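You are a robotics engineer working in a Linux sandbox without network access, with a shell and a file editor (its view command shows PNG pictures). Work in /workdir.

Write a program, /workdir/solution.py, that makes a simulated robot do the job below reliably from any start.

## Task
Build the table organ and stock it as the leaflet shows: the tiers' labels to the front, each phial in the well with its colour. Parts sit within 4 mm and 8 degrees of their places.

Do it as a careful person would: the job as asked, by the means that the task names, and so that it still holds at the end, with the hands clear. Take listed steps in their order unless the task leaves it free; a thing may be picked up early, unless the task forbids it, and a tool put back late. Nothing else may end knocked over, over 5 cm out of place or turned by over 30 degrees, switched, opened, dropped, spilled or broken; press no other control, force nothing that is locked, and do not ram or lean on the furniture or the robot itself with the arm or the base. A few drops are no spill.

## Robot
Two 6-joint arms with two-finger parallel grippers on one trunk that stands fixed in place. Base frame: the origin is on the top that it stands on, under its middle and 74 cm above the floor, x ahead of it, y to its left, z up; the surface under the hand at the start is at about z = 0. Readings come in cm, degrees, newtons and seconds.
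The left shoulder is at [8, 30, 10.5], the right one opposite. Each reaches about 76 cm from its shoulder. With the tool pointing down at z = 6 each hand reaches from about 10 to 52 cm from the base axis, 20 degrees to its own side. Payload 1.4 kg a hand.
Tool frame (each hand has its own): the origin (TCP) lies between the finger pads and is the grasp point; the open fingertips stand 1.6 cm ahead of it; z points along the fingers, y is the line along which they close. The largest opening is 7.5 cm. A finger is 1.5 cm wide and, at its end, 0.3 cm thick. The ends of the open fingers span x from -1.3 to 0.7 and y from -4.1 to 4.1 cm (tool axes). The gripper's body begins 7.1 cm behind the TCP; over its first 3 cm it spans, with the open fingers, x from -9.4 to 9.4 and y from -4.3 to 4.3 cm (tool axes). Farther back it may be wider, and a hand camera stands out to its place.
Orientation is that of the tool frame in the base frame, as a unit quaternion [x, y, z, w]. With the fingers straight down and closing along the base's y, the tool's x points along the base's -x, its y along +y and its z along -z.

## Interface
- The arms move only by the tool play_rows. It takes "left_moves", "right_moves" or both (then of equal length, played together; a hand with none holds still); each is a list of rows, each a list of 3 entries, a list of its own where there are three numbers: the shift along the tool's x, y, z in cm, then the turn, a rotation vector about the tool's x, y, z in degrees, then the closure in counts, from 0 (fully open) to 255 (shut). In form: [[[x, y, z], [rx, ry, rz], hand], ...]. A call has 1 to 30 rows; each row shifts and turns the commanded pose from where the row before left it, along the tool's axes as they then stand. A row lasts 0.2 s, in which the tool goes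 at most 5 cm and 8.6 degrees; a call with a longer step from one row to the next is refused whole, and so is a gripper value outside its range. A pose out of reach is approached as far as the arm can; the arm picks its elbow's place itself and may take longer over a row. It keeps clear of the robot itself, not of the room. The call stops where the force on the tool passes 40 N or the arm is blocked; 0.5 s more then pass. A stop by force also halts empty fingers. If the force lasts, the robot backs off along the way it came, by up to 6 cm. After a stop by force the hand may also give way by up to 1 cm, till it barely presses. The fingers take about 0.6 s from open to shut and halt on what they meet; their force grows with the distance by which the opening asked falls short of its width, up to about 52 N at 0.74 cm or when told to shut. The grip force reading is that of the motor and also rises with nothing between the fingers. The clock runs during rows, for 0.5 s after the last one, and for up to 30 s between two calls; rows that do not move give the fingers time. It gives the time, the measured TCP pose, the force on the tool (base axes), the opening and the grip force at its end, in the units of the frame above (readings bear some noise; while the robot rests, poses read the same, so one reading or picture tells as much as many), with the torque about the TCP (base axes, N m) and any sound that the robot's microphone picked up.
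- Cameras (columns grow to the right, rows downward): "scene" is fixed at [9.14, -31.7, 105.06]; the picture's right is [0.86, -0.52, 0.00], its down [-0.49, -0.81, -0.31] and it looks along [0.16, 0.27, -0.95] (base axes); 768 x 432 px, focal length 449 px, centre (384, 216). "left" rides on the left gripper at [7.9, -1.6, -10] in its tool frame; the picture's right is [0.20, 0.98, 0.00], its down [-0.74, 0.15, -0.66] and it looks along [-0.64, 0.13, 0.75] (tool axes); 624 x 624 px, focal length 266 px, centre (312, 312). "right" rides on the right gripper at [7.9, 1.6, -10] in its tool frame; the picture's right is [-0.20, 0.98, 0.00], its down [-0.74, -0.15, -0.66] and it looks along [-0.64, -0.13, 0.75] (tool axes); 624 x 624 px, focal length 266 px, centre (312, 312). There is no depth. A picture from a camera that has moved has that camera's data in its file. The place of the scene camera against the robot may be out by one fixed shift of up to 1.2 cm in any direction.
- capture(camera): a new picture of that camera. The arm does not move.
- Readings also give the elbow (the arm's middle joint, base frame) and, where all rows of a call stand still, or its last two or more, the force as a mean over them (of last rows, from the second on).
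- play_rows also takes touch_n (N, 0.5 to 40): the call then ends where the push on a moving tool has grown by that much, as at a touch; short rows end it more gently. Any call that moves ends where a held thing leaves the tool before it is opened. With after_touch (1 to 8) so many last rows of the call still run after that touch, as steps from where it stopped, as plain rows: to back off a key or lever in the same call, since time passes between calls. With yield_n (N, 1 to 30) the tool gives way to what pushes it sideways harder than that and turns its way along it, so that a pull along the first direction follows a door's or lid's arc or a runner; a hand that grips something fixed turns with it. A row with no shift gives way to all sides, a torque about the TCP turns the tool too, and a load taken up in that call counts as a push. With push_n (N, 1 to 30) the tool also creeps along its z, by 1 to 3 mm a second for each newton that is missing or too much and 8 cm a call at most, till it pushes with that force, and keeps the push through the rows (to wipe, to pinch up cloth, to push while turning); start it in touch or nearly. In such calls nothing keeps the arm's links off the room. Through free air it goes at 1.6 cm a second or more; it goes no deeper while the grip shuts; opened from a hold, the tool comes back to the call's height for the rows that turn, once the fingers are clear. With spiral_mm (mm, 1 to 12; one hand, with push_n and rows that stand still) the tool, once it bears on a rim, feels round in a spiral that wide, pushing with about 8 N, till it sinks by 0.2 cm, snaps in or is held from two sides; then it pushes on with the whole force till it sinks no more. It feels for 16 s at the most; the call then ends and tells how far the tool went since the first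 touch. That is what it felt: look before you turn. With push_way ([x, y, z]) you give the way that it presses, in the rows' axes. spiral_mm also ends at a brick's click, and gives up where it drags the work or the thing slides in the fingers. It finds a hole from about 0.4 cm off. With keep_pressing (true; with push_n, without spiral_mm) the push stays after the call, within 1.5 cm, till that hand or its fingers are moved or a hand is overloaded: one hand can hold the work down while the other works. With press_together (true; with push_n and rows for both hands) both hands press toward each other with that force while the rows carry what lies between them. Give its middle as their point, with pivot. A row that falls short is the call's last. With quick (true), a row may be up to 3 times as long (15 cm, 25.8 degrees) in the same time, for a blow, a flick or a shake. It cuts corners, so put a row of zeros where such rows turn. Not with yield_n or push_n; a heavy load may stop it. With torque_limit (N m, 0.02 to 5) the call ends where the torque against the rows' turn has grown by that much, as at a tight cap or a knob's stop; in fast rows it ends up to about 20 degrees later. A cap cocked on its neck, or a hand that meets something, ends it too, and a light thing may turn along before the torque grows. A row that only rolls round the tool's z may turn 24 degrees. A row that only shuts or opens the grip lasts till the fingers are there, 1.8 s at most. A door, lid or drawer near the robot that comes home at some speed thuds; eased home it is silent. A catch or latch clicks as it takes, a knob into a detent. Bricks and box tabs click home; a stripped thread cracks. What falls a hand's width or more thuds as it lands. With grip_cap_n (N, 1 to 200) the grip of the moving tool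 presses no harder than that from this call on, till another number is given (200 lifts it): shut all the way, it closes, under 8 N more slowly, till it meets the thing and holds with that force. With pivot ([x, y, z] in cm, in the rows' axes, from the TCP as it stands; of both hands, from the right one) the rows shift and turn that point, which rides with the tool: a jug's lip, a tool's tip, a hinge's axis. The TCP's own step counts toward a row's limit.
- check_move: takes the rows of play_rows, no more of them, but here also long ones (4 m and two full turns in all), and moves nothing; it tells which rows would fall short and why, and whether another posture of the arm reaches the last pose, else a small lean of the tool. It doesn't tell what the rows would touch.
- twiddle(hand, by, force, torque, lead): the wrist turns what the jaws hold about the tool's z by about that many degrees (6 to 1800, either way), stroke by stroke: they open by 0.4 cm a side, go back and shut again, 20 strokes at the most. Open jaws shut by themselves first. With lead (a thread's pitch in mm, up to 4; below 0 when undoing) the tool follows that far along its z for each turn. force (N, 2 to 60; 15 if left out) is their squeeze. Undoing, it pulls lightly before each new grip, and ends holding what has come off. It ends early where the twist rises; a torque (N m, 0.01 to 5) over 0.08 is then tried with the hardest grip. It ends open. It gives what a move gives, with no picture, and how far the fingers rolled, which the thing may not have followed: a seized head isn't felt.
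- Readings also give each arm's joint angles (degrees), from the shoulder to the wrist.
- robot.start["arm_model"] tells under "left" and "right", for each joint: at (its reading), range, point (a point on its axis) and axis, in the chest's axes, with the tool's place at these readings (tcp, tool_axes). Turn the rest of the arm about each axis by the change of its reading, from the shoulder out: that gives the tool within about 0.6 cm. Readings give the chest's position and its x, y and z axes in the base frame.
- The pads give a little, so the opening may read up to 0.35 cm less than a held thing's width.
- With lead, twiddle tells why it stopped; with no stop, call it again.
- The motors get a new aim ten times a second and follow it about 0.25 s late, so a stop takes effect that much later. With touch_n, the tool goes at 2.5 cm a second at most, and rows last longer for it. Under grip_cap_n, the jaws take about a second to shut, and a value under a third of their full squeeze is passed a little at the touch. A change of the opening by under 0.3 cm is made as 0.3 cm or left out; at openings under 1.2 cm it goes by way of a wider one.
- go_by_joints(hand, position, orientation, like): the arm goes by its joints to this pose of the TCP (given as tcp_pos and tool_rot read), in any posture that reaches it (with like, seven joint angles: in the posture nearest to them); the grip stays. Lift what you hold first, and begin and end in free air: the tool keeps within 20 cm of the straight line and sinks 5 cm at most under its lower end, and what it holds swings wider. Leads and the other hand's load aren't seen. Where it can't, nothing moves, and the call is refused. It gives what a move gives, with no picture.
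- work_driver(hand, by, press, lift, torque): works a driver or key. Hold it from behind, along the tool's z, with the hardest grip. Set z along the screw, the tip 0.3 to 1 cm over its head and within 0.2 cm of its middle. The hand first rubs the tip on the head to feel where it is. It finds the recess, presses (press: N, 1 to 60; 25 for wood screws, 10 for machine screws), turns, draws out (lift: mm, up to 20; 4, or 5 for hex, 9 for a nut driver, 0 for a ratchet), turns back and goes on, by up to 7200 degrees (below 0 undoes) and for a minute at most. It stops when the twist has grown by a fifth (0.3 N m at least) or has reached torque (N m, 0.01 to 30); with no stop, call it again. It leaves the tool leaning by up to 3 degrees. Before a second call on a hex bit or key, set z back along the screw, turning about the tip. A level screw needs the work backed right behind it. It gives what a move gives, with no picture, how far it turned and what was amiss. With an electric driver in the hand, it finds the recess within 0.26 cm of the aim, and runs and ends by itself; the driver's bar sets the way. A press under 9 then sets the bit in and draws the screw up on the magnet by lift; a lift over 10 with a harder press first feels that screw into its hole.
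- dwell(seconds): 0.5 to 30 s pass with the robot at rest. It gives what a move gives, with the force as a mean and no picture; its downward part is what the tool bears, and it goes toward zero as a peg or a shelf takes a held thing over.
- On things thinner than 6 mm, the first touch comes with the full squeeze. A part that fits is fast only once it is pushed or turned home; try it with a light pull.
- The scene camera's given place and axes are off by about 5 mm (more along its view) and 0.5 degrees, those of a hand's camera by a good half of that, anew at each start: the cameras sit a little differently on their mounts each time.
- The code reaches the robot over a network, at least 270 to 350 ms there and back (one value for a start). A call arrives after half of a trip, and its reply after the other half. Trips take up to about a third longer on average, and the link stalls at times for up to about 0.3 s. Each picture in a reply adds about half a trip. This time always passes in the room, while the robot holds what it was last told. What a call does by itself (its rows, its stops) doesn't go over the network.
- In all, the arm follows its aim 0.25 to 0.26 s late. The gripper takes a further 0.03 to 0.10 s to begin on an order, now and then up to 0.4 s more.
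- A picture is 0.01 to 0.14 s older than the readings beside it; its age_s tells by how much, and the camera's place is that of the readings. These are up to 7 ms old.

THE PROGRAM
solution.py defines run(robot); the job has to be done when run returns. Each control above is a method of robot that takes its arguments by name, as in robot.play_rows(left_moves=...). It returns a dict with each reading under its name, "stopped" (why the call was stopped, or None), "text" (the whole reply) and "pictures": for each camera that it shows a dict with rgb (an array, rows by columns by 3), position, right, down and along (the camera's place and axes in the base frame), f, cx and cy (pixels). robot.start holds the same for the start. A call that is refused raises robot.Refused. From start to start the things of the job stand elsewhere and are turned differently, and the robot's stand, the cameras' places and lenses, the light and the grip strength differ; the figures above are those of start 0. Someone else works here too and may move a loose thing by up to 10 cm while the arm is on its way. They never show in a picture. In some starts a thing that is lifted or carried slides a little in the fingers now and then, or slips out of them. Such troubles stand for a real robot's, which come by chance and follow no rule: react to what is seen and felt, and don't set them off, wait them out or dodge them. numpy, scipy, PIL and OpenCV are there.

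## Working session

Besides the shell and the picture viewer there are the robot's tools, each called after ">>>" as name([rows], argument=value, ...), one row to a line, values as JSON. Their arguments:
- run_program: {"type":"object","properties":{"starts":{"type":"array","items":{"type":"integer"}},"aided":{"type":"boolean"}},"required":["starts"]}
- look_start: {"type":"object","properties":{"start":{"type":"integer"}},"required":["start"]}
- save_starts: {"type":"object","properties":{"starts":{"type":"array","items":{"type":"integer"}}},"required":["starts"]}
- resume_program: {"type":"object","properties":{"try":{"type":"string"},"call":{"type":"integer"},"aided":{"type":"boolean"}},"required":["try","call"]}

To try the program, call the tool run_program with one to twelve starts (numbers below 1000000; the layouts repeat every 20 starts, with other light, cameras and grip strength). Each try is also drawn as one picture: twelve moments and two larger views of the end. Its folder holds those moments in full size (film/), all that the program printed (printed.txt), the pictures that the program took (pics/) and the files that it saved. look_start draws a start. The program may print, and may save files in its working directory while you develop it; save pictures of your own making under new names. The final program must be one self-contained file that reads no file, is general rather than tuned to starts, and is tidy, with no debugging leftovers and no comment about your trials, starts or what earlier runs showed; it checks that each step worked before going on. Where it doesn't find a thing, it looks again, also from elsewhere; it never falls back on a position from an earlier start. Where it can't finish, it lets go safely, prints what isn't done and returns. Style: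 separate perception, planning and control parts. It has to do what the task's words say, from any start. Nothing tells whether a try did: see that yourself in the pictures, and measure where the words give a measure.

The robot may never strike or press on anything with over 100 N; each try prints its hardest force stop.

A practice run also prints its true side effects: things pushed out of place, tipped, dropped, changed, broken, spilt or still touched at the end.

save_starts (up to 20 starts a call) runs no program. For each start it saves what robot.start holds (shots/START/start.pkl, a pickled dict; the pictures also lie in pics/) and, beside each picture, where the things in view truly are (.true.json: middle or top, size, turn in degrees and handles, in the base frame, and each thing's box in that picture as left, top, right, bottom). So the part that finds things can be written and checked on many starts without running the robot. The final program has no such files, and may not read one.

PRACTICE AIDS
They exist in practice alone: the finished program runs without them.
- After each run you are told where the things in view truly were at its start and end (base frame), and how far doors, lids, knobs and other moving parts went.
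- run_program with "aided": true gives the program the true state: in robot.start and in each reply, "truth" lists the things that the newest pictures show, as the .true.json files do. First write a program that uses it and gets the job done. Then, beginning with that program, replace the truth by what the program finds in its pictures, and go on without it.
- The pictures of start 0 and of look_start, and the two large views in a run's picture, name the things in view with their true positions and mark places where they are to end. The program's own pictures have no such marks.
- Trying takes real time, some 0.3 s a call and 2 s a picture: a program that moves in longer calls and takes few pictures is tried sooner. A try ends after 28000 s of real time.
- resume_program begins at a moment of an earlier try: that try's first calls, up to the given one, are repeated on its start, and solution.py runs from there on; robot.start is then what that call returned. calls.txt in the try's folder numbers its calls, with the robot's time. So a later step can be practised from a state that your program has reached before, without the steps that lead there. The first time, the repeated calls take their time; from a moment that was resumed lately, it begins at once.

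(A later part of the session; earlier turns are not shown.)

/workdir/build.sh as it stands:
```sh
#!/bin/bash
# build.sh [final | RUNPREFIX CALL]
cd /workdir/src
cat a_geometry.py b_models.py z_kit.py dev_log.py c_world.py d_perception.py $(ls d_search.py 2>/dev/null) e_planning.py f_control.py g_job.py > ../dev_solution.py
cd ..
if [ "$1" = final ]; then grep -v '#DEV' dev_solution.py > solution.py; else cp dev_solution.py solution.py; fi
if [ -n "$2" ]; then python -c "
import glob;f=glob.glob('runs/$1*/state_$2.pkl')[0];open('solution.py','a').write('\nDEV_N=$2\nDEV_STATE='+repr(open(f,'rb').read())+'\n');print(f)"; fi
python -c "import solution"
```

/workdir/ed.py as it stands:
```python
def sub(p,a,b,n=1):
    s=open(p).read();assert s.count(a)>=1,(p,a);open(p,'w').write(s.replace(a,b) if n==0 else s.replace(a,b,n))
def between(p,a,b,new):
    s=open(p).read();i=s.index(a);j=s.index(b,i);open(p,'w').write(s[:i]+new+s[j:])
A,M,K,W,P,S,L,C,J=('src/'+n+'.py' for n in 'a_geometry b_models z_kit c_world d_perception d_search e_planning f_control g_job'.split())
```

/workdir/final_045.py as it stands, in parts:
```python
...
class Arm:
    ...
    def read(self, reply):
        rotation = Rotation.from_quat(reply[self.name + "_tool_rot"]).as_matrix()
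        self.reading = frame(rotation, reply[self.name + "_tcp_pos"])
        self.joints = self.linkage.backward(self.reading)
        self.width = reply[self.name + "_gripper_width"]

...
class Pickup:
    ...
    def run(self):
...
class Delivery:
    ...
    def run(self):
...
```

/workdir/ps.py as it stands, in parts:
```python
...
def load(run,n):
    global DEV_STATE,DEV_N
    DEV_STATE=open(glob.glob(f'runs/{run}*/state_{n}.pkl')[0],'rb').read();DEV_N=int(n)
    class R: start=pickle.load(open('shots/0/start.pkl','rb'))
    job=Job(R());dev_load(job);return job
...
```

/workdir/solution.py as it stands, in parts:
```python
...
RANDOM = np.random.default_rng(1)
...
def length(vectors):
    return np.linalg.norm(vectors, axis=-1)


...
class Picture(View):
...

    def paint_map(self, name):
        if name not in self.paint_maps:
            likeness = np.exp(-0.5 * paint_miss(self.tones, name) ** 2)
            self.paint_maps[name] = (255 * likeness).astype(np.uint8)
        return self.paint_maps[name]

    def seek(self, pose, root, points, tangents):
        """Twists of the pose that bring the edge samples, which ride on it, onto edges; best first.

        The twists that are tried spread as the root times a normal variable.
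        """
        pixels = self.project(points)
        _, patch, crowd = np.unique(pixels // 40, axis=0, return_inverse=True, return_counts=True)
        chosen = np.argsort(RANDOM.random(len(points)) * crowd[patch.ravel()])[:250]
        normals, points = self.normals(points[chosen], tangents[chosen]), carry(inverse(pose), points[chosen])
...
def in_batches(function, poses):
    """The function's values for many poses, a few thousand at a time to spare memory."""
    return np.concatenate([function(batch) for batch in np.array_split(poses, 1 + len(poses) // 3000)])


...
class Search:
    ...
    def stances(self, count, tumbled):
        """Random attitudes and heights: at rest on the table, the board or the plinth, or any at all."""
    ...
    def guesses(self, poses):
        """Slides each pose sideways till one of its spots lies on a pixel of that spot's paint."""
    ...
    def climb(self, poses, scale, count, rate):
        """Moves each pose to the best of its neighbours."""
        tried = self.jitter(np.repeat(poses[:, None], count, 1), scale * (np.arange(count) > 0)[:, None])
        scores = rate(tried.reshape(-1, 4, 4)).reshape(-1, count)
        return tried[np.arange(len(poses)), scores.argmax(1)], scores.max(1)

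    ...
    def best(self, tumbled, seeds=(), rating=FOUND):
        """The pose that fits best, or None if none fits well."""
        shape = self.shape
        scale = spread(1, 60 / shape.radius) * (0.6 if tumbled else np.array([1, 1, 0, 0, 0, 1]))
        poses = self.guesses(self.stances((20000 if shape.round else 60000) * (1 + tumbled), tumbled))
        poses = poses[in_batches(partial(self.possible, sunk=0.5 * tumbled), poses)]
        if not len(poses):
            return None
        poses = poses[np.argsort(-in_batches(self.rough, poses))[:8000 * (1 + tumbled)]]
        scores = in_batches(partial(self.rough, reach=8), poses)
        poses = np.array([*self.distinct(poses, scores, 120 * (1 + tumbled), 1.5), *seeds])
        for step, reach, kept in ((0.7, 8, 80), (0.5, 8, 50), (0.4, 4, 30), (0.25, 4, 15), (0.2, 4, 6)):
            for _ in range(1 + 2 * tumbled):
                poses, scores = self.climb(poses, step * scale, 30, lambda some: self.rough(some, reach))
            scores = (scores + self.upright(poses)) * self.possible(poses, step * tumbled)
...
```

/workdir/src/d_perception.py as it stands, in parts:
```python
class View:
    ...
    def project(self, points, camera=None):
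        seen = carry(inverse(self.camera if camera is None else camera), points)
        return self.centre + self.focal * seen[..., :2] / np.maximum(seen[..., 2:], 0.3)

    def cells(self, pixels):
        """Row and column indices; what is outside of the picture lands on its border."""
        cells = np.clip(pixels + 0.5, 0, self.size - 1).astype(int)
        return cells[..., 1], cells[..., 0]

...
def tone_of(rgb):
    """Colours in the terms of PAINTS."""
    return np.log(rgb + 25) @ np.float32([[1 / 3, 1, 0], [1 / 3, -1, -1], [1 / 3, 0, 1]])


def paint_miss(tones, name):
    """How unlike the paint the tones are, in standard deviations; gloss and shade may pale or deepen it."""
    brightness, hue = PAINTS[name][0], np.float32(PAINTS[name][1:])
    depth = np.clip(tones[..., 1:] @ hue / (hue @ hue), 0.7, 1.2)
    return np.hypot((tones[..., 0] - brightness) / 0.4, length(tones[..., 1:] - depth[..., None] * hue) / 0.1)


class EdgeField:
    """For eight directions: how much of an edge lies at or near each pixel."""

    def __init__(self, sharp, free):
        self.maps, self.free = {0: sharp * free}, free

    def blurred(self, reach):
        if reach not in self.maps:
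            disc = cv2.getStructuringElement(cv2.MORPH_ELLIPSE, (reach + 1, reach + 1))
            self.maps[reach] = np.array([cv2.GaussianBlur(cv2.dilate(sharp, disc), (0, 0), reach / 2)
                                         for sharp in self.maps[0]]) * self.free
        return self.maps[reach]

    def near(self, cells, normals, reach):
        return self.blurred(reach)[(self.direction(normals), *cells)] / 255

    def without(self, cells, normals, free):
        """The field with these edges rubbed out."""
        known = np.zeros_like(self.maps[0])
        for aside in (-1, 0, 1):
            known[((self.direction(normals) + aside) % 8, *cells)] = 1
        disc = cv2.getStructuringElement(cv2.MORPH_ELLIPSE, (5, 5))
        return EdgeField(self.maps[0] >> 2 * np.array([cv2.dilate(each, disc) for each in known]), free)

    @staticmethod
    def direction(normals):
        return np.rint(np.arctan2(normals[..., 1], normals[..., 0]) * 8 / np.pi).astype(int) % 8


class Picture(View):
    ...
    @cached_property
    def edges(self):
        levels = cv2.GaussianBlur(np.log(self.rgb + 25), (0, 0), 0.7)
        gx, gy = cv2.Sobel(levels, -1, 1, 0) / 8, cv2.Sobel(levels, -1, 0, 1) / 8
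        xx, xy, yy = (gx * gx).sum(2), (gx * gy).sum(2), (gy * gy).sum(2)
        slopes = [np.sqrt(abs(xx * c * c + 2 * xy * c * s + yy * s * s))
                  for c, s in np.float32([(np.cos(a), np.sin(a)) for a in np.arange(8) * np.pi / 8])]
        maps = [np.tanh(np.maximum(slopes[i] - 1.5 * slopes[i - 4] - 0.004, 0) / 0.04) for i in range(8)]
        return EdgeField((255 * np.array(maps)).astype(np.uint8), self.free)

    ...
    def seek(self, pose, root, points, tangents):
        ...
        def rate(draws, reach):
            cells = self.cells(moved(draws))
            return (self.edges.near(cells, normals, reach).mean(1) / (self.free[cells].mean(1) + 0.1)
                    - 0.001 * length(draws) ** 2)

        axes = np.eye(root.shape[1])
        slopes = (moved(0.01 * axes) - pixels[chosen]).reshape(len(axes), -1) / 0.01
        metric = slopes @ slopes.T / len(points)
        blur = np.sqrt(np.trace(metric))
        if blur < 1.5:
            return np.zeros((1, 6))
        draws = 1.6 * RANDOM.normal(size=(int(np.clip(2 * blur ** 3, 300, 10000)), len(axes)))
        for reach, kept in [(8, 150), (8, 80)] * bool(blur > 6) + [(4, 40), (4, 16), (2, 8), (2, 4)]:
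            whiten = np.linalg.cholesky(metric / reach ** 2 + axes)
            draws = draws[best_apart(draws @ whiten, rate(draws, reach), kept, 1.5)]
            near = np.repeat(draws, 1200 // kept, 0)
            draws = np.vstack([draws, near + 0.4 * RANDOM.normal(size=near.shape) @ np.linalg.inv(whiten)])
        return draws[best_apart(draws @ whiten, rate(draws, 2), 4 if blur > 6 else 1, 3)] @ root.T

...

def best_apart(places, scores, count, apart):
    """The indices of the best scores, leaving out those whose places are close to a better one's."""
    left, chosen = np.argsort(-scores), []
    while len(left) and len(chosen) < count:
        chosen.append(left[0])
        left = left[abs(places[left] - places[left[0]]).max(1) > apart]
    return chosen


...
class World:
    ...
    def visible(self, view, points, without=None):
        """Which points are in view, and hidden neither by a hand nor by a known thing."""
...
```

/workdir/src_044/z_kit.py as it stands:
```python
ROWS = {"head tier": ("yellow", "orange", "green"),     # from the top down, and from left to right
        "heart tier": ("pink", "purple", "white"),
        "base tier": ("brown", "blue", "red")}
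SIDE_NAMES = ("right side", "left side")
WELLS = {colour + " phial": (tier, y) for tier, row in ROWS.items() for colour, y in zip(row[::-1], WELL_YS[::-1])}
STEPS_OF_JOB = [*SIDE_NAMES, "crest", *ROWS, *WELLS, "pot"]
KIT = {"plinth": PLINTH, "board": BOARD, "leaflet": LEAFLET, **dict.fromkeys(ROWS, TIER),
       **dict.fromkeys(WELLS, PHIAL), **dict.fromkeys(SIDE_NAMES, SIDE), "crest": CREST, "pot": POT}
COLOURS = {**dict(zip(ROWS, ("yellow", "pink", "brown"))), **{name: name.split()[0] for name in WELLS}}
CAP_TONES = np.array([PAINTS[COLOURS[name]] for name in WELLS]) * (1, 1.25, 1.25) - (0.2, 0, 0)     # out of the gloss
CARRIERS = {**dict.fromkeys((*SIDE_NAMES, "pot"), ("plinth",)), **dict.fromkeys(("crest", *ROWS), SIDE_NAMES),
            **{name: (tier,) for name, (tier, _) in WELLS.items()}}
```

View /workdir/runs/045_start170/film.png

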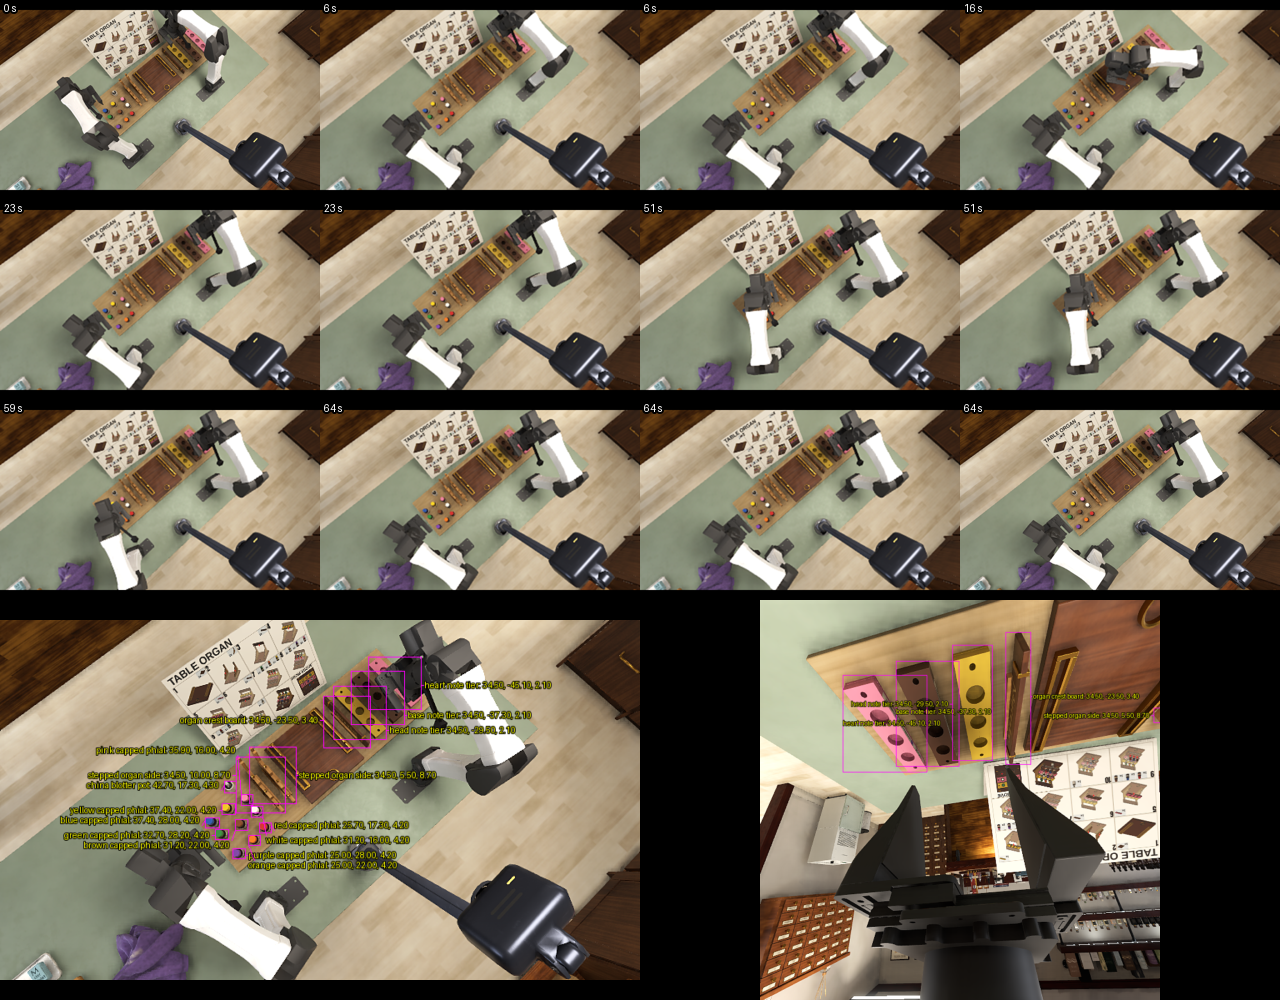

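```bash
cd /workdir && cat ps.py | head -60; echo ----; sed -n 1,200p mock.py | cut -c1-200 | head -70; cat src/dev_log.py | cut -c1-180
```

```text
# ps.py RUN N : plan_step from a checkpoint
import glob,sys,time,os
exec(open('dev_solution.py').read())
def load(run,n):
    global DEV_STATE,DEV_N
    DEV_STATE=open(glob.glob(f'runs/{run}*/state_{n}.pkl')[0],'rb').read();DEV_N=int(n)
    class R: start=pickle.load(open('shots/0/start.pkl','rb'))
    job=Job(R());dev_load(job);return job
log=lambda *a:print(*a)
if __name__=='__main__':
  for a in sys.argv[1:]:
    job=load(*a.split(':'));w=job.world;w.sort_phials();names=job.to_do();print(a,names[:3])
    for n in names[:2]: print(n,carry(w[n].pose,KIT[n].middle[None])[0],w[n].pose[2,:3],w[n].pose[:3,0],ease_of_grip(w,w.layout(),n))
    t=time.time();s=plan_step(w,names,0);print(round(time.time()-t,1),'s',type(s).__name__, s and (s.thing.name,s.arm.name))
    if isinstance(s,Shove): print(s.touch[:3,3],s.touch[:3,2],s.way,len(s.poses)-1,ease_of_grip(w,{**w.layout(),s.thing.name:s.poses[-1]},s.thing.name))
    if isinstance(s,Move): print(s.end.pose[:3,3],s.final)
----
# mock.py [drop=p] starts... : kinematic mock, belief = truth
import pickle,json,sys,time,os
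src=open('dev_solution.py').read();os.makedirs('/tmp/mk',exist_ok=True)
exec(src)
OPT=dict(a.split('=') for a in sys.argv[1:] if '=' in a);DROP=float(OPT.get('drop',0));VERB=int(OPT.get('v',0))
OUT=[]
def log(*a):
    s=' '.join(map(str,a))
    if VERB>1 or s.split()[0] in('MOVE','TROUBLE','SET','MISSING','DROP','HIT'): OUT.append(s)
record=record_look=dev_save=lambda *a:0
def truth(s):
    T={}
    for c in ['scene','left','right']:
        for t in json.load(open(f'/workdir/shots/{s}/pics/000_{c}.true.json'))['things']: T[(t['name'],tuple(t['centre']))]=t
    o={}
    for t in sorted(T.values(),key=lambda t:t['centre'][1]):
        k=[k for k in('plinth','side','crest','tier','phial','pot') if k in t['name']]
        if not k: continue
        k=k[0];n=t['name'].split()[0]+' '+k if k in('tier','phial') else k
        if k=='side': n='left side' if 'right side' in o else 'right side'
        o[n]=shift(*t['centre'][:2],0 if t['tilt']>60 else t['foot_top_z'][0])@turn(Z,t['yaw']+90)@KIT[n].rests[1 if t['tilt']>60 else 0]
        if t['tilt']>60: o[n]=shift(*(np.array(t['centre'])-carry(o[n],KIT[n].middle[None])[0])*[1,1,0])@o[n]
    P=shift(*(o['right side'][:3,3]-[1,14.5,0]))
    o['plinth']=o['board']=P;o['leaflet']=shift(P[0,3]+18.5,P[1,3]-1)@LEAFLET.rests[0]
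    nominal={**{n:P@shift(x,y) for n,x,y in(('head tier',1,-20.5),('heart tier',1,-28.3),('base tier',1,-36.1))}}
    for n in KIT:
        if n not in o:
            sp=Space(solids_of(o));c=[P@shift(x,y) for x in(-8.5,-2.3,3.9) for y in(25,31,37)];o[n]=max(c,key=lambda T:sp.gap(shift(z=2)@T,np.zeros((1,4))));print('not in truth',n,o[n][:3,3])
    return o
class Pic: pass
class Robot:
    class Refused(Exception): pass
    def __init__(s,n):
        s.start=pickle.load(open(f'/workdir/shots/{n}/start.pkl','rb'));s.state={k:v for k,v in s.start.items() if k!='pictures'};s.t=0;s.n=0;s.mingap=9
    def play_rows(s,left_moves=None,right_moves=None,**o):
        name='left' if left_moves else 'right';rows=left_moves or right_moves;w=JOB.world;arm=w.arms[name=='right'];s.n+=1
        T=arm.reading.copy();Ts=[]
        assert 1<=len(rows)<=30
        for d,r,g in rows:
            if length(np.array(d))>5 or length(np.array(r))>8.6: raise s.Refused(f'step {d} {r}')
            T=T@nudge(np.eye(4),np.r_[d,np.radians(r)]);Ts.append(T)
        s.t+=0.2*len(rows)+.9;DEV['t']=s.t;st=s.state
        J=arm.linkage.backward(np.array(Ts));tools=arm.tool(J)
        if arm.linkage.margin(J).min()<-5: log('HIT range',arm.linkage.margin(J).min(),J[::max(1,len(J)//8)],o)
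        st[name+'_tcp_pos']=T[:3,3];st[name+'_tool_rot']=Rotation.from_matrix(T[:3,:3]).as_quat()
        st[name+'_gripper_width']=7.5*(1-g/255) if g<255 else (JOB.move.grip.width if arm.load or 'grip_cap_n' in o else 0)
        lay=w.layout();tg=JOB.move.thing.name if JOB.move else None
        gap=arm_gap(arm,Space(solids_of(lay,tg)+[(FIXTURES,np.eye(4)),(IDLE_HAND,arm.other.tool())]),J,tools,hand_balls(st[name+'_gripper_width'],arm.sign)).min()
        s.mingap=min(s.mingap,gap)
        if gap<.1:
            gs={n:arm_gap(arm,Space([x]),J,tools,hand_balls(st[name+'_gripper_width'],arm.sign)).min() for n,x in [*((n,(KIT[n],p)) for n,p in lay.items() if n!=tg),('fix',(FIXTURES,np.eye(4))),('othe
            log('HIT hand',name,round(gap,2),min(gs,key=gs.get),len(rows),tools[-1][:3,3])
        if arm.load and OPT.get('what','') in arm.load.name and JOB.move.final and len(rows)>8 and 'touch_n' not in o and RANDOM.random()<DROP:
            th=arm.load;st[name+'_gripper_width']=0;c=carry(tools[RANDOM.integers(len(tools)//2)]@th.local,th.shape.middle[None])[0]
            for k in range(3000):
                rest=th.shape.rests[RANDOM.integers(len(th.shape.rests))];p=turn(Z,RANDOM.uniform(0,360))@rest
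                p=shift(*(c+RANDOM.normal(size=3)*(2+k/100)-carry(p,th.shape.middle[None])[0])[:2],RANDOM.choice([0,1.2,2.79]))@p
                sp=Space(solids_of(lay));g0=sp.gap(p,th.shape.hull)
                if -.05<g0<.1 and sp.gap(shift(z=.6)@p,th.shape.hull)>.4 and sp.gap(p@shift(*th.shape.middle)@np.linalg.inv(p)@np.eye(4)*0+shift(*carry(p,th.shape.middle[None])[0][:2],carry(p,th.shape
            TRUTH[th.name]=p;log('DROP',th.name,carry(p,th.shape.middle[None])[0],p[2,:3]);s.dropped=True
            return dict(st,t=s.t,stopped='the held thing left the tool')
        if getattr(s,'dropped',0): st[name+'_gripper_width']=0;s.dropped=False
        return dict(st,t=s.t,stopped=None)
def look(self,arm):
    p=View(arm);w=self.world
    if w['plinth'].local is None:
        for n in('plinth','board'): w.put(w[n],TRUTH[n],STANDING)
    p.matched={t:.7 for t in w.known()};p.over_board=inverse(w['board'].pose)@p.camera;self.last_picture=p;self.robot.n+=1
    for t in w.known():
        if t.shape is TIER and t.label_votes==0 and RANDOM.random()<.5: t.label_votes=1
import pickle, time as _time  #DEV
np.set_printoptions(suppress=True,precision=2,linewidth=250,legacy='1.25')  #DEV
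DEV=dict(log=None,n=0,t=0,t0=_time.time())  #DEV
def log(*a):  #DEV
    if DEV['log'] is None: DEV['log']=open('log.txt','w')  #DEV
    print(f"{DEV['n']:3d}",*a,file=DEV['log'],flush=True)  #DEV
def record(reply,arm,rows,options):  #DEV
    DEV['n']+=1;DEV['t']=reply['t']  #DEV
    with open('calls.pkl','ab') as f: pickle.dump(dict(n=DEV['n'],arm=arm.name,rows=rows,options=options,reply={k:v for k,v in reply.items() if k!='pictures'}),f)  #DEV
    if reply['stopped'] and 'as much as was asked' not in reply['stopped']: log('  STOP',reply['stopped'][:200])  #DEV
    for l in reply.get('text','').splitlines():  #DEV
        if any(k in l for k in('sound','thud','click','heard')): log('  SOUND',l[:150])  #DEV
def record_look(driver,picture,before):  #DEV
    DEV['n']+=1;DEV['cap']=DEV.get('cap',0)+1;w=driver.world;e=twist_between(before,picture.camera);q=getattr(picture,'quality',{})  #DEV
    log('  look',picture.arm.name[0],e[:3],np.degrees(e[3:]),len(picture.matched),' '.join(f"{t.name[:4]}:{v*100:.0f}/{picture.counts[t]}{'!'*int(t.missed)}" for t,v in q.items() i
    with open('looks.pkl','ab') as f: pickle.dump(dict(other=picture.arm.other.joints,mount=picture.arm.mount,n=DEV['n'],cap=DEV['cap'],arm=picture.arm.name,camera=picture.camera,w
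def dev_save(job):  #DEV
    import resource;DEV['rss']=resource.getrusage(0).ru_maxrss//1024  #DEV
    w=job.world;pickle.dump(dict(start={a.name:(a.size,a.focal,a.centre) for a in w.arms},cov=w.cov,arms=[(a.errors,a.mount,a.seen_at,job.driver.closure[a]) for a in w.arms],things
    if globals().get('DEV_STOP') and DEV['n']>=DEV_STOP or 'DEV_UNTIL' in globals() and all(w[n].seated for n in DEV_UNTIL):  #DEV
        for t in w.known(): log('  at',t.name,carry(t.pose,t.shape.middle[None])[0],round(np.degrees(np.arctan2(t.pose[1,0],t.pose[0,0]))),round(t.pose[2,2],2),t.label_votes)  #DEV
        raise SystemExit  #DEV
def dev_load(job):  #DEV
    if 'DEV_STATE' not in globals(): return False  #DEV
    s=pickle.loads(DEV_STATE);w=job.world;w.cov=s['cov'];DEV['n0']=DEV_N  #DEV
    for a,v in zip(w.arms,s['arms']): a.errors,a.mount,a.seen_at,job.driver.closure[a]=v  #DEV
    for n,v in s['things'].items(): vars(w[n]).update(v); w[n].cap_tones=v.get('cap_tones',[CAP_TONES[list(WELLS).index(n)]] if n in WELLS else [])  #DEV
    exec(globals().get('DEV_HOOK',''))  #DEV
    return True  #DEV
def dev_drop(driver,arm,readings):  #DEV
    D=globals().get('DEV_DROP')  #DEV
    if not(D and arm.load and arm.load.name in D): return  #DEV
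    th=arm.load;p,fmin,fmax=D.pop(th.name);rng=np.random.default_rng()  #DEV
    if rng.random()>p: return  #DEV
    k=int(rng.uniform(fmin,fmax)*len(readings))  #DEV
    if k: driver.play(arm,readings[:k])  #DEV
    log('DROP',th.name,k,len(readings),carry(th.pose,th.shape.middle[None])[0])  #DEV
    c=round(255*(1-(arm.width+1)/OPEN));driver.send(arm,[[[0,0,0],[0,0,0],c]]*5);driver.send(arm,[[[0,0,0],[0,0,0],255]]*4)  #DEV
    if arm.width<.5*driver.held_width[arm]: driver.world.lose(th);raise Trouble('dropped on purpose')  #DEV
    raise Trouble('drop failed')  #DEV
```

>>> save_starts(starts=[160,166,170])

```text
shots/160: start.pkl, pics/000_scene.true.json, pics/000_right.true.json, pics/000_left.true.json
shots/166: start.pkl, pics/000_scene.true.json, pics/000_right.true.json, pics/000_left.true.json
shots/170: start.pkl, pics/000_scene.true.json, pics/000_right.true.json, pics/000_left.true.json
```

```bash
cd /workdir && export OMP_NUM_THREADS=1 && (timeout 560 python replay.py final_045.py runs/044_start160 > /tmp/r160.txt 2>&1 & timeout 560 python replay.py final_045.py runs/044_start166 > /tmp/r166.txt 2>&1; wait); cat /tmp/r160.txt /tmp/r166.txt
```

```text
1 {'VmHWM': 114, 'RssAnon': 47} cpu 0 diff 0
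6 {'VmHWM': 221, 'RssAnon': 132} cpu 4 diff 0.01427264516993576
12 {'VmHWM': 245, 'RssAnon': 189} cpu 5 diff 0.01427264516993576
13 {'VmHWM': 295, 'RssAnon': 229} cpu 25 diff 0.01427264516993576
15 {'VmHWM': 418, 'RssAnon': 239} cpu 25 diff 0.028441243453627862
DIVERGED at 21
END 20 {'VmHWM': 418, 'RssAnon': 300} cpu 26 diff 0.03245387154971624
1 {'VmHWM': 114, 'RssAnon': 47} cpu 0 diff 0
6 {'VmHWM': 221, 'RssAnon': 132} cpu 4 diff 0.0017193357000002685
12 {'VmHWM': 247, 'RssAnon': 190} cpu 5 diff 0.0017193357000002685
13 {'VmHWM': 295, 'RssAnon': 231} cpu 24 diff 0.0017193357000002685
15 {'VmHWM': 394, 'RssAnon': 240} cpu 25 diff 0.026047571210668252
DIVERGED at 21
END 20 {'VmHWM': 394, 'RssAnon': 297} cpu 26 diff 0.04423678011161769
```

```bash
cd /workdir && export OMP_NUM_THREADS=1 && python - <<'E'
import pickle,cv2,json,numpy as np
s=pickle.load(open('shots/160/start.pkl','rb'))
for c in('left','right'):
    a=s['pictures'][c];b=cv2.imread(f'runs/044_start160/pics/000_{c}.png')[:,:,::-1]
    print(abs(a['rgb'].astype(int)-b).mean(),a['position'],json.load(open(f'runs/044_start160/pics/000_{c}.json')))
print(s['left_tcp_pos'],s['left_tool_rot'])
E
diff <(grep -v '#DEV' runs/044_start160/solution.py) final_045.py | head -40
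```

```text
0.0022137984878369496 [31.89 28.26 23.11] {'position': [31.89, 28.26, 23.11], 'right': [-0.2057, 0.9786, -0.0049], 'down': [0.7349, 0.1578, 0.6594], 'along': [0.6462, 0.132, -0.7517], 'f': 266.4, 'cx': 312.0, 'cy': 312.0, 'age_s': 0.051}
0.0032427953101030024 [ 31.85 -28.19  23.  ] {'position': [31.85, -28.19, 23.0], 'right': [0.2041, 0.9789, 0.0041], 'down': [0.7368, -0.1565, 0.6577], 'along': [0.6446, -0.1312, -0.7532], 'f': 266.4, 'cx': 312.0, 'cy': 312.0, 'age_s': 0.046}
[39.89, 29.82, 13.15] [-0.001, 1.0, -0.002, 0.003]
19a20
> 
115d115
< 
583a584,587
> # ======================================================================================
> # What the leaflet shows
> # ======================================================================================
> 
611a616,619
>     SLACK_SPREAD = np.array([0.04, 0.05, 0.05, 0.1, 0.1, 0.12])
>     PRIOR = np.r_[spread(0.3, 0.3), 0.3, 0.4, 0.4, 0.7, 0.7, 2.5,
>                   0.01, 0.15, 0.15, 0.4, 1.0, 0.3, spread(0.3, 0.25), SLACK_SPREAD]
> 
630,633d637
<     SLACK_SPREAD = np.array([0.04, 0.05, 0.05, 0.1, 0.1, 0.12])
<     PRIOR = np.r_[spread(0.3, 0.3), 0.3, 0.4, 0.4, 0.7, 0.7, 2.5,
<                   0.01, 0.15, 0.15, 0.4, 1.0, 0.3, spread(0.3, 0.25), SLACK_SPREAD]
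< 
1258d1261
< 
2347d2349
< 
```

```bash
cd /workdir && export OMP_NUM_THREADS=1 && python - <<'E'
s=open('replay.py').read()
s=s.replace("r=R();S.run(r)","for c in('left','right'): R.start['pictures'][c]['rgb']=cv2.imread(f'{run}/pics/000_{c}.png')[:,:,::-1].copy()\nr=R();S.run(r)")
open('replay.py','w').write(s)
E
(timeout 560 python replay.py final_045.py runs/044_start160 > /tmp/r160.txt 2>&1 & timeout 560 python replay.py final_045.py runs/044_start166 > /tmp/r166.txt 2>&1; wait); cat /tmp/r160.txt /tmp/r166.txt
```

```text
1 {'VmHWM': 114, 'RssAnon': 47} cpu 0 diff 0
6 {'VmHWM': 220, 'RssAnon': 132} cpu 4 diff 0
12 {'VmHWM': 246, 'RssAnon': 190} cpu 5 diff 0
13 {'VmHWM': 300, 'RssAnon': 220} cpu 25 diff 0
15 {'VmHWM': 390, 'RssAnon': 238} cpu 26 diff 0
22 {'VmHWM': 422, 'RssAnon': 277} cpu 42 diff 0
100 {'VmHWM': 422, 'RssAnon': 218} cpu 50 diff 0
200 {'VmHWM': 422, 'RssAnon': 206} cpu 65 diff 0
300 {'VmHWM': 422, 'RssAnon': 182} cpu 76 diff 0
400 {'VmHWM': 422, 'RssAnon': 182} cpu 87 diff 0
500 {'VmHWM': 422, 'RssAnon': 206} cpu 99 diff 0
The organ is built and stocked.
END 551 {'VmHWM': 422, 'RssAnon': 182} cpu 105 diff 0
1 {'VmHWM': 114, 'RssAnon': 47} cpu 0 diff 0
6 {'VmHWM': 220, 'RssAnon': 132} cpu 5 diff 0
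12 {'VmHWM': 245, 'RssAnon': 189} cpu 5 diff 0
13 {'VmHWM': 294, 'RssAnon': 218} cpu 25 diff 0
15 {'VmHWM': 388, 'RssAnon': 238} cpu 26 diff 0
22 {'VmHWM': 417, 'RssAnon': 280} cpu 41 diff 0
36 {'VmHWM': 431, 'RssAnon': 280} cpu 42 diff 0
100 {'VmHWM': 431, 'RssAnon': 280} cpu 49 diff 0
200 {'VmHWM': 431, 'RssAnon': 280} cpu 63 diff 0
300 {'VmHWM': 431, 'RssAnon': 280} cpu 75 diff 0
400 {'VmHWM': 431, 'RssAnon': 280} cpu 85 diff 0
500 {'VmHWM': 431, 'RssAnon': 280} cpu 97 diff 0
The organ is built and stocked.
END 559 {'VmHWM': 431, 'RssAnon': 280} cpu 103 diff 0
```

```bash
cd /workdir && grep -n -E "\.tones|\.edges\b|\.edges\[|blurred|in_batches|\.rgb\b|EdgeField" src/*.py | cut -c1-190
```

```text
src/d_perception.py:59:class EdgeField:
src/d_perception.py:65:    def blurred(self, reach):
src/d_perception.py:73:        return self.blurred(reach)[(self.direction(normals), *cells)] / 255
src/d_perception.py:81:        return EdgeField(self.maps[0] >> 2 * np.array([cv2.dilate(each, disc) for each in known]), free)
src/d_perception.py:93:        self.rgb = cv2.GaussianBlur(rgb.astype(np.float32), (0, 0), 0.6)
src/d_perception.py:94:        self.tones = tone_of(self.rgb)
src/d_perception.py:99:        levels = cv2.GaussianBlur(np.log(self.rgb + 25), (0, 0), 0.7)
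src/d_perception.py:105:        return EdgeField((255 * np.array(maps)).astype(np.uint8), self.free)
src/d_perception.py:109:            likeness = np.exp(-0.5 * paint_miss(self.tones, name) ** 2)
src/d_perception.py:128:            return (self.edges.near(cells, normals, reach).mean(1) / (self.free[cells].mean(1) + 0.1)
src/d_perception.py:151:            profile = profile + cv2.remap(self.rgb, at.astype(np.float32), None, cv2.INTER_LINEAR,
src/d_perception.py:511:            tones = picture.tones[picture.cells(picture.project(cap[self.visible(picture, cap)]))]
src/d_perception.py:522:                tones = picture.tones[picture.cells(picture.project(middle[seen]))]
src/d_search.py:15:def in_batches(function, poses):
src/d_search.py:44:        self.edges = {picture: self.unexplained(picture) for picture in pictures}
src/d_search.py:45:        self.paints = {picture: np.array([picture.paint_map(name) for name in names]) * self.edges[picture].free
src/d_search.py:66:        return picture.edges.without(np.hstack(cells), np.vstack(normals), free > 0)
src/d_search.py:85:            busy = self.edges[picture].blurred(8).max(0) / 255
src/d_search.py:102:            cameras, free = back @ picture.camera, self.edges[picture].free
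src/d_search.py:110:                edge = edge + [self.edges[picture].near(cells, normals, reach).mean(1), free[cells].mean(1)]
src/d_search.py:164:            seen &= self.edges[picture].free[picture.cells(picture.project(carry(pose, both)))]
src/d_search.py:174:                edge += self.edges[picture].near(picture.cells(picture.project(points, cameras)),
src/d_search.py:187:        poses = poses[in_batches(partial(self.possible, sunk=0.5 * tumbled), poses)]
src/d_search.py:190:        poses = poses[np.argsort(-in_batches(self.rough, poses))[:8000 * (1 + tumbled)]]
src/d_search.py:191:        scores = in_batches(partial(self.rough, reach=8), poses)
```

```bash
cd /workdir && export OMP_NUM_THREADS=1 && cp -r src src_045 && python - <<'E'
from ed import *
between(P,'class EdgeField:','    @staticmethod\n    def direction','''def widened(image, pixels):
    return cv2.dilate(image, cv2.getStructuringElement(cv2.MORPH_ELLIPSE, (pixels + 1, pixels + 1)))


class EdgeField:
    """For eight directions: how much of an edge lies within a reach of 2, 4 or 8 pixels, where the view is free."""

    def __init__(self, edges, free):
        self.free = free
        self.maps = {reach: np.array([cv2.GaussianBlur(widened(sharp * free, reach), (0, 0), reach / 2) * free
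                                      for sharp in edges]) for reach in (2, 4, 8)}

    def near(self, cells, normals, reach):
        return self.maps[reach][(self.direction(normals), *cells)] / 255

''')
sub(P,"        self.tones = tone_of(self.rgb)\n","")
sub(P,"""    def edges(self):
        levels""",'''    def edges(self):
        """For eight directions: how much of an edge lies at each pixel."""
        levels''')
sub(P,"""        return EdgeField((255 * np.array(maps)).astype(np.uint8), self.free)
""",'''        return np.array([(255 * each).astype(np.uint8) for each in maps])

    def edges_without(self, cells, normals):
        """The edges with these rubbed out."""
        known = np.zeros_like(self.edges)
        for aside in (-1, 0, 1):
            known[((EdgeField.direction(normals) + aside) % 8, *cells)] = 1
        return self.edges >> 2 * np.array([widened(each, 4) for each in known])

    def tones_at(self, points):
        return tone_of(self.rgb[self.cells(self.project(points))])
''')
sub(P,"paint_miss(self.tones, name)","paint_miss(tone_of(self.rgb), name)")
sub(P,"picture.tones[picture.cells(picture.project(cap[self.visible(picture, cap)]))]","picture.tones_at(cap[self.visible(picture, cap)])")
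sub(P,"picture.tones[picture.cells(picture.project(middle[seen]))]","picture.tones_at(middle[seen])")
sub(P,"""            return (self.edges.near(cells, normals, reach).mean(1) / (self.free[cells].mean(1) + 0.1)
                    - 0.001 * length(draws) ** 2)
""","""            return (field.near(cells, normals, reach).mean(1) / (self.free[cells].mean(1) + 0.1)
                    - 0.001 * length(draws) ** 2)
""")
sub(P,"        draws = 1.6 * RANDOM.normal(","        field = EdgeField(self.edges, self.free)\n        draws = 1.6 * RANDOM.normal(")
sub(P,"best_apart(draws @ whiten, rate(draws, reach), kept, 1.5)","best_apart(draws @ whiten, in_batches(partial(rate, reach=reach), draws), kept, 1.5)")
sub(S,'''def in_batches(function, poses):
    """The function's values for many poses, a few thousand at a time to spare memory."""
    return np.concatenate([function(batch) for batch in np.array_split(poses, 1 + len(poses) // 3000)])


''','')
sub(P,"def best_apart(",'''def in_batches(function, poses):
    """The function's values for many poses, a thousand at a time to spare memory."""
    return np.concatenate([function(batch) for batch in np.array_split(poses, 1 + len(poses) // 1000)])


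def best_apart(''')
sub(S,"return picture.edges.without(np.hstack(cells), np.vstack(normals), free > 0)","return EdgeField(picture.edges_without(np.hstack(cells), np.vstack(normals)), free > 0)")
sub(S,".blurred(8).max(0)",".maps[8].max(0)")
E
sed -n 56,100p src/d_perception.py; ./build.sh final; awk 'length>120{print FNR": "length}' solution.py
(timeout 560 python replay.py solution.py runs/044_start160 > /tmp/r160.txt 2>&1 & timeout 560 python replay.py solution.py runs/044_start166 > /tmp/r166.txt 2>&1; wait); cat /tmp/r160.txt /tmp/r166.txt
```

```text
    return np.hypot((tones[..., 0] - brightness) / 0.4, length(tones[..., 1:] - depth[..., None] * hue) / 0.1)


def widened(image, pixels):
    return cv2.dilate(image, cv2.getStructuringElement(cv2.MORPH_ELLIPSE, (pixels + 1, pixels + 1)))


class EdgeField:
    """For eight directions: how much of an edge lies within a reach of 2, 4 or 8 pixels, where the view is free."""

    def __init__(self, edges, free):
        self.free = free
        self.maps = {reach: np.array([cv2.GaussianBlur(widened(sharp * free, reach), (0, 0), reach / 2) * free
                                      for sharp in edges]) for reach in (2, 4, 8)}

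    def near(self, cells, normals, reach):
        return self.maps[reach][(self.direction(normals), *cells)] / 255

    @staticmethod
    def direction(normals):
        return np.rint(np.arctan2(normals[..., 1], normals[..., 0]) * 8 / np.pi).astype(int) % 8


class Picture(View):
    """A picture taken by a hand camera, with the edges and paints in it."""

    def __init__(self, rgb, arm):
        super().__init__(arm)
        self.rgb = cv2.GaussianBlur(rgb.astype(np.float32), (0, 0), 0.6)
        self.paint_maps, self.explained, self.matched = {}, {}, {}

    @cached_property
    def edges(self):
        """For eight directions: how much of an edge lies at each pixel."""
        levels = cv2.GaussianBlur(np.log(self.rgb + 25), (0, 0), 0.7)
        gx, gy = cv2.Sobel(levels, -1, 1, 0) / 8, cv2.Sobel(levels, -1, 0, 1) / 8
        xx, xy, yy = (gx * gx).sum(2), (gx * gy).sum(2), (gy * gy).sum(2)
        slopes = [np.sqrt(abs(xx * c * c + 2 * xy * c * s + yy * s * s))
                  for c, s in np.float32([(np.cos(a), np.sin(a)) for a in np.arange(8) * np.pi / 8])]
        maps = [np.tanh(np.maximum(slopes[i] - 1.5 * slopes[i - 4] - 0.004, 0) / 0.04) for i in range(8)]
        return np.array([(255 * each).astype(np.uint8) for each in maps])

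    def edges_without(self, cells, normals):
        """The edges with these rubbed out."""
        known = np.zeros_like(self.edges)
1 {'VmHWM': 110, 'RssAnon': 48} cpu 0 diff 0
6 {'VmHWM': 222, 'RssAnon': 129} cpu 5 diff 0
13 {'VmHWM': 260, 'RssAnon': 178} cpu 27 diff 0
22 {'VmHWM': 344, 'RssAnon': 276} cpu 44 diff 0
100 {'VmHWM': 344, 'RssAnon': 223} cpu 53 diff 0
200 {'VmHWM': 344, 'RssAnon': 161} cpu 68 diff 0
300 {'VmHWM': 344, 'RssAnon': 180} cpu 80 diff 0
400 {'VmHWM': 344, 'RssAnon': 180} cpu 92 diff 0
500 {'VmHWM': 344, 'RssAnon': 180} cpu 104 diff 0
The organ is built and stocked.
END 551 {'VmHWM': 344, 'RssAnon': 180} cpu 110 diff 0
1 {'VmHWM': 110, 'RssAnon': 48} cpu 0 diff 0
6 {'VmHWM': 222, 'RssAnon': 129} cpu 5 diff 0
13 {'VmHWM': 263, 'RssAnon': 177} cpu 27 diff 0
22 {'VmHWM': 340, 'RssAnon': 267} cpu 43 diff 0
100 {'VmHWM': 340, 'RssAnon': 222} cpu 52 diff 0
200 {'VmHWM': 340, 'RssAnon': 244} cpu 68 diff 0
300 {'VmHWM': 340, 'RssAnon': 244} cpu 80 diff 0
400 {'VmHWM': 340, 'RssAnon': 244} cpu 91 diff 0
500 {'VmHWM': 340, 'RssAnon': 244} cpu 104 diff 0
The organ is built and stocked.
END 559 {'VmHWM': 340, 'RssAnon': 244} cpu 110 diff 0
```

```bash
cd /workdir && export OMP_NUM_THREADS=1 && python - <<'E'
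from ed import *
sub(P,"self.paint_maps, self.explained, self.matched = {}, {}, {}","self.explained, self.matched = {}, {}")
between(P,"    def paint_map(self, name):","    def seek(",'''    def paint_maps(self, names):
        """For each of these paints: how like it each pixel is."""
        tones = tone_of(self.rgb)
        return np.array([(255 * np.exp(-0.5 * paint_miss(tones, name) ** 2)).astype(np.uint8) for name in names])

''')
sub(S,"""        self.paints = {picture: np.array([picture.paint_map(name) for name in names]) * self.edges[picture].free
                       for picture in pictures}
""","""        self.paints = {picture: picture.paint_maps(names) * self.edges[picture].free for picture in pictures}
""")
E
./build.sh final; cp solution.py /tmp/exact.py
python - <<'E'
from ed import *
sub(S,"""        poses = self.guesses(self.stances((20000 if shape.round else 60000) * (1 + tumbled), tumbled))
        poses = poses[in_batches(partial(self.possible, sunk=0.5 * tumbled), poses)]
""","""        lots = (self.guesses(self.stances(20000, tumbled)) for _ in range((1 if shape.round else 3) * (1 + tumbled)))
        poses = np.concatenate([lot[in_batches(partial(self.possible, sunk=0.5 * tumbled), lot)] for lot in lots])
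""")
E
./build.sh final; awk 'length>120{print FNR": "length}' solution.py
(timeout 560 python replay.py /tmp/exact.py runs/044_start166 > /tmp/r160.txt 2>&1 & timeout 560 python replay.py solution.py runs/044_start166 > /tmp/r166.txt 2>&1; wait); cat /tmp/r160.txt /tmp/r166.txt
```

```text
1 {'VmHWM': 110, 'RssAnon': 48} cpu 0 diff 0
6 {'VmHWM': 222, 'RssAnon': 129} cpu 5 diff 0
13 {'VmHWM': 261, 'RssAnon': 174} cpu 27 diff 0
22 {'VmHWM': 302, 'RssAnon': 172} cpu 45 diff 0
100 {'VmHWM': 302, 'RssAnon': 138} cpu 54 diff 0
200 {'VmHWM': 302, 'RssAnon': 138} cpu 69 diff 0
300 {'VmHWM': 302, 'RssAnon': 143} cpu 81 diff 0
400 {'VmHWM': 302, 'RssAnon': 143} cpu 92 diff 0
500 {'VmHWM': 302, 'RssAnon': 144} cpu 104 diff 0
The organ is built and stocked.
END 559 {'VmHWM': 302, 'RssAnon': 126} cpu 110 diff 0
1 {'VmHWM': 110, 'RssAnon': 48} cpu 0 diff 0
6 {'VmHWM': 222, 'RssAnon': 105} cpu 5 diff 0.007540305764669686
13 {'VmHWM': 260, 'RssAnon': 155} cpu 27 diff 0.007540305764669686
DIVERGED at 21
END 20 {'VmHWM': 260, 'RssAnon': 176} cpu 28 diff 0.038274890921030646
```

```bash
cd /workdir && export OMP_NUM_THREADS=1 && python - <<'E'
from ed import *
sub(S,"""        lots = (self.guesses(self.stances(20000, tumbled)) for _ in range((1 if shape.round else 3) * (1 + tumbled)))
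        poses = np.concatenate([lot[in_batches(partial(self.possible, sunk=0.5 * tumbled), lot)] for lot in lots])
""","""        poses = self.guesses(self.stances((20000 if shape.round else 60000) * (1 + tumbled), tumbled))
        poses = poses[in_batches(partial(self.possible, sunk=0.5 * tumbled), poses)]
""")
sub(S,"scores = rate(tried.reshape(-1, 4, 4)).reshape(-1, count)","scores = in_batches(rate, tried.reshape(-1, 4, 4)).reshape(-1, count)")
E
./build.sh final; awk 'length>120{print FNR": "length}' solution.py
(timeout 560 python replay.py solution.py runs/044_start160 > /tmp/r160.txt 2>&1 & timeout 560 python replay.py solution.py runs/044_start166 > /tmp/r166.txt 2>&1; wait); cat /tmp/r160.txt /tmp/r166.txt; diff final_045.py solution.py | grep -c '^[<>]'
```

```text
1 {'VmHWM': 109, 'RssAnon': 48} cpu 0 diff 0
6 {'VmHWM': 216, 'RssAnon': 134} cpu 4 diff 0
21 {'VmHWM': 227, 'RssAnon': 171} cpu 28 diff 0
22 {'VmHWM': 292, 'RssAnon': 171} cpu 45 diff 0
100 {'VmHWM': 292, 'RssAnon': 147} cpu 54 diff 0
200 {'VmHWM': 292, 'RssAnon': 157} cpu 68 diff 0
300 {'VmHWM': 292, 'RssAnon': 176} cpu 80 diff 0
400 {'VmHWM': 292, 'RssAnon': 176} cpu 91 diff 0
500 {'VmHWM': 292, 'RssAnon': 176} cpu 103 diff 0
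The organ is built and stocked.
END 551 {'VmHWM': 292, 'RssAnon': 176} cpu 109 diff 0
1 {'VmHWM': 110, 'RssAnon': 48} cpu 0 diff 0
6 {'VmHWM': 216, 'RssAnon': 134} cpu 5 diff 0
21 {'VmHWM': 228, 'RssAnon': 172} cpu 28 diff 0
22 {'VmHWM': 295, 'RssAnon': 172} cpu 43 diff 0
100 {'VmHWM': 295, 'RssAnon': 149} cpu 52 diff 0
200 {'VmHWM': 295, 'RssAnon': 139} cpu 66 diff 0
300 {'VmHWM': 295, 'RssAnon': 146} cpu 78 diff 0
400 {'VmHWM': 295, 'RssAnon': 146} cpu 89 diff 0
500 {'VmHWM': 295, 'RssAnon': 147} cpu 101 diff 0
The organ is built and stocked.
END 559 {'VmHWM': 295, 'RssAnon': 147} cpu 107 diff 0
82
```

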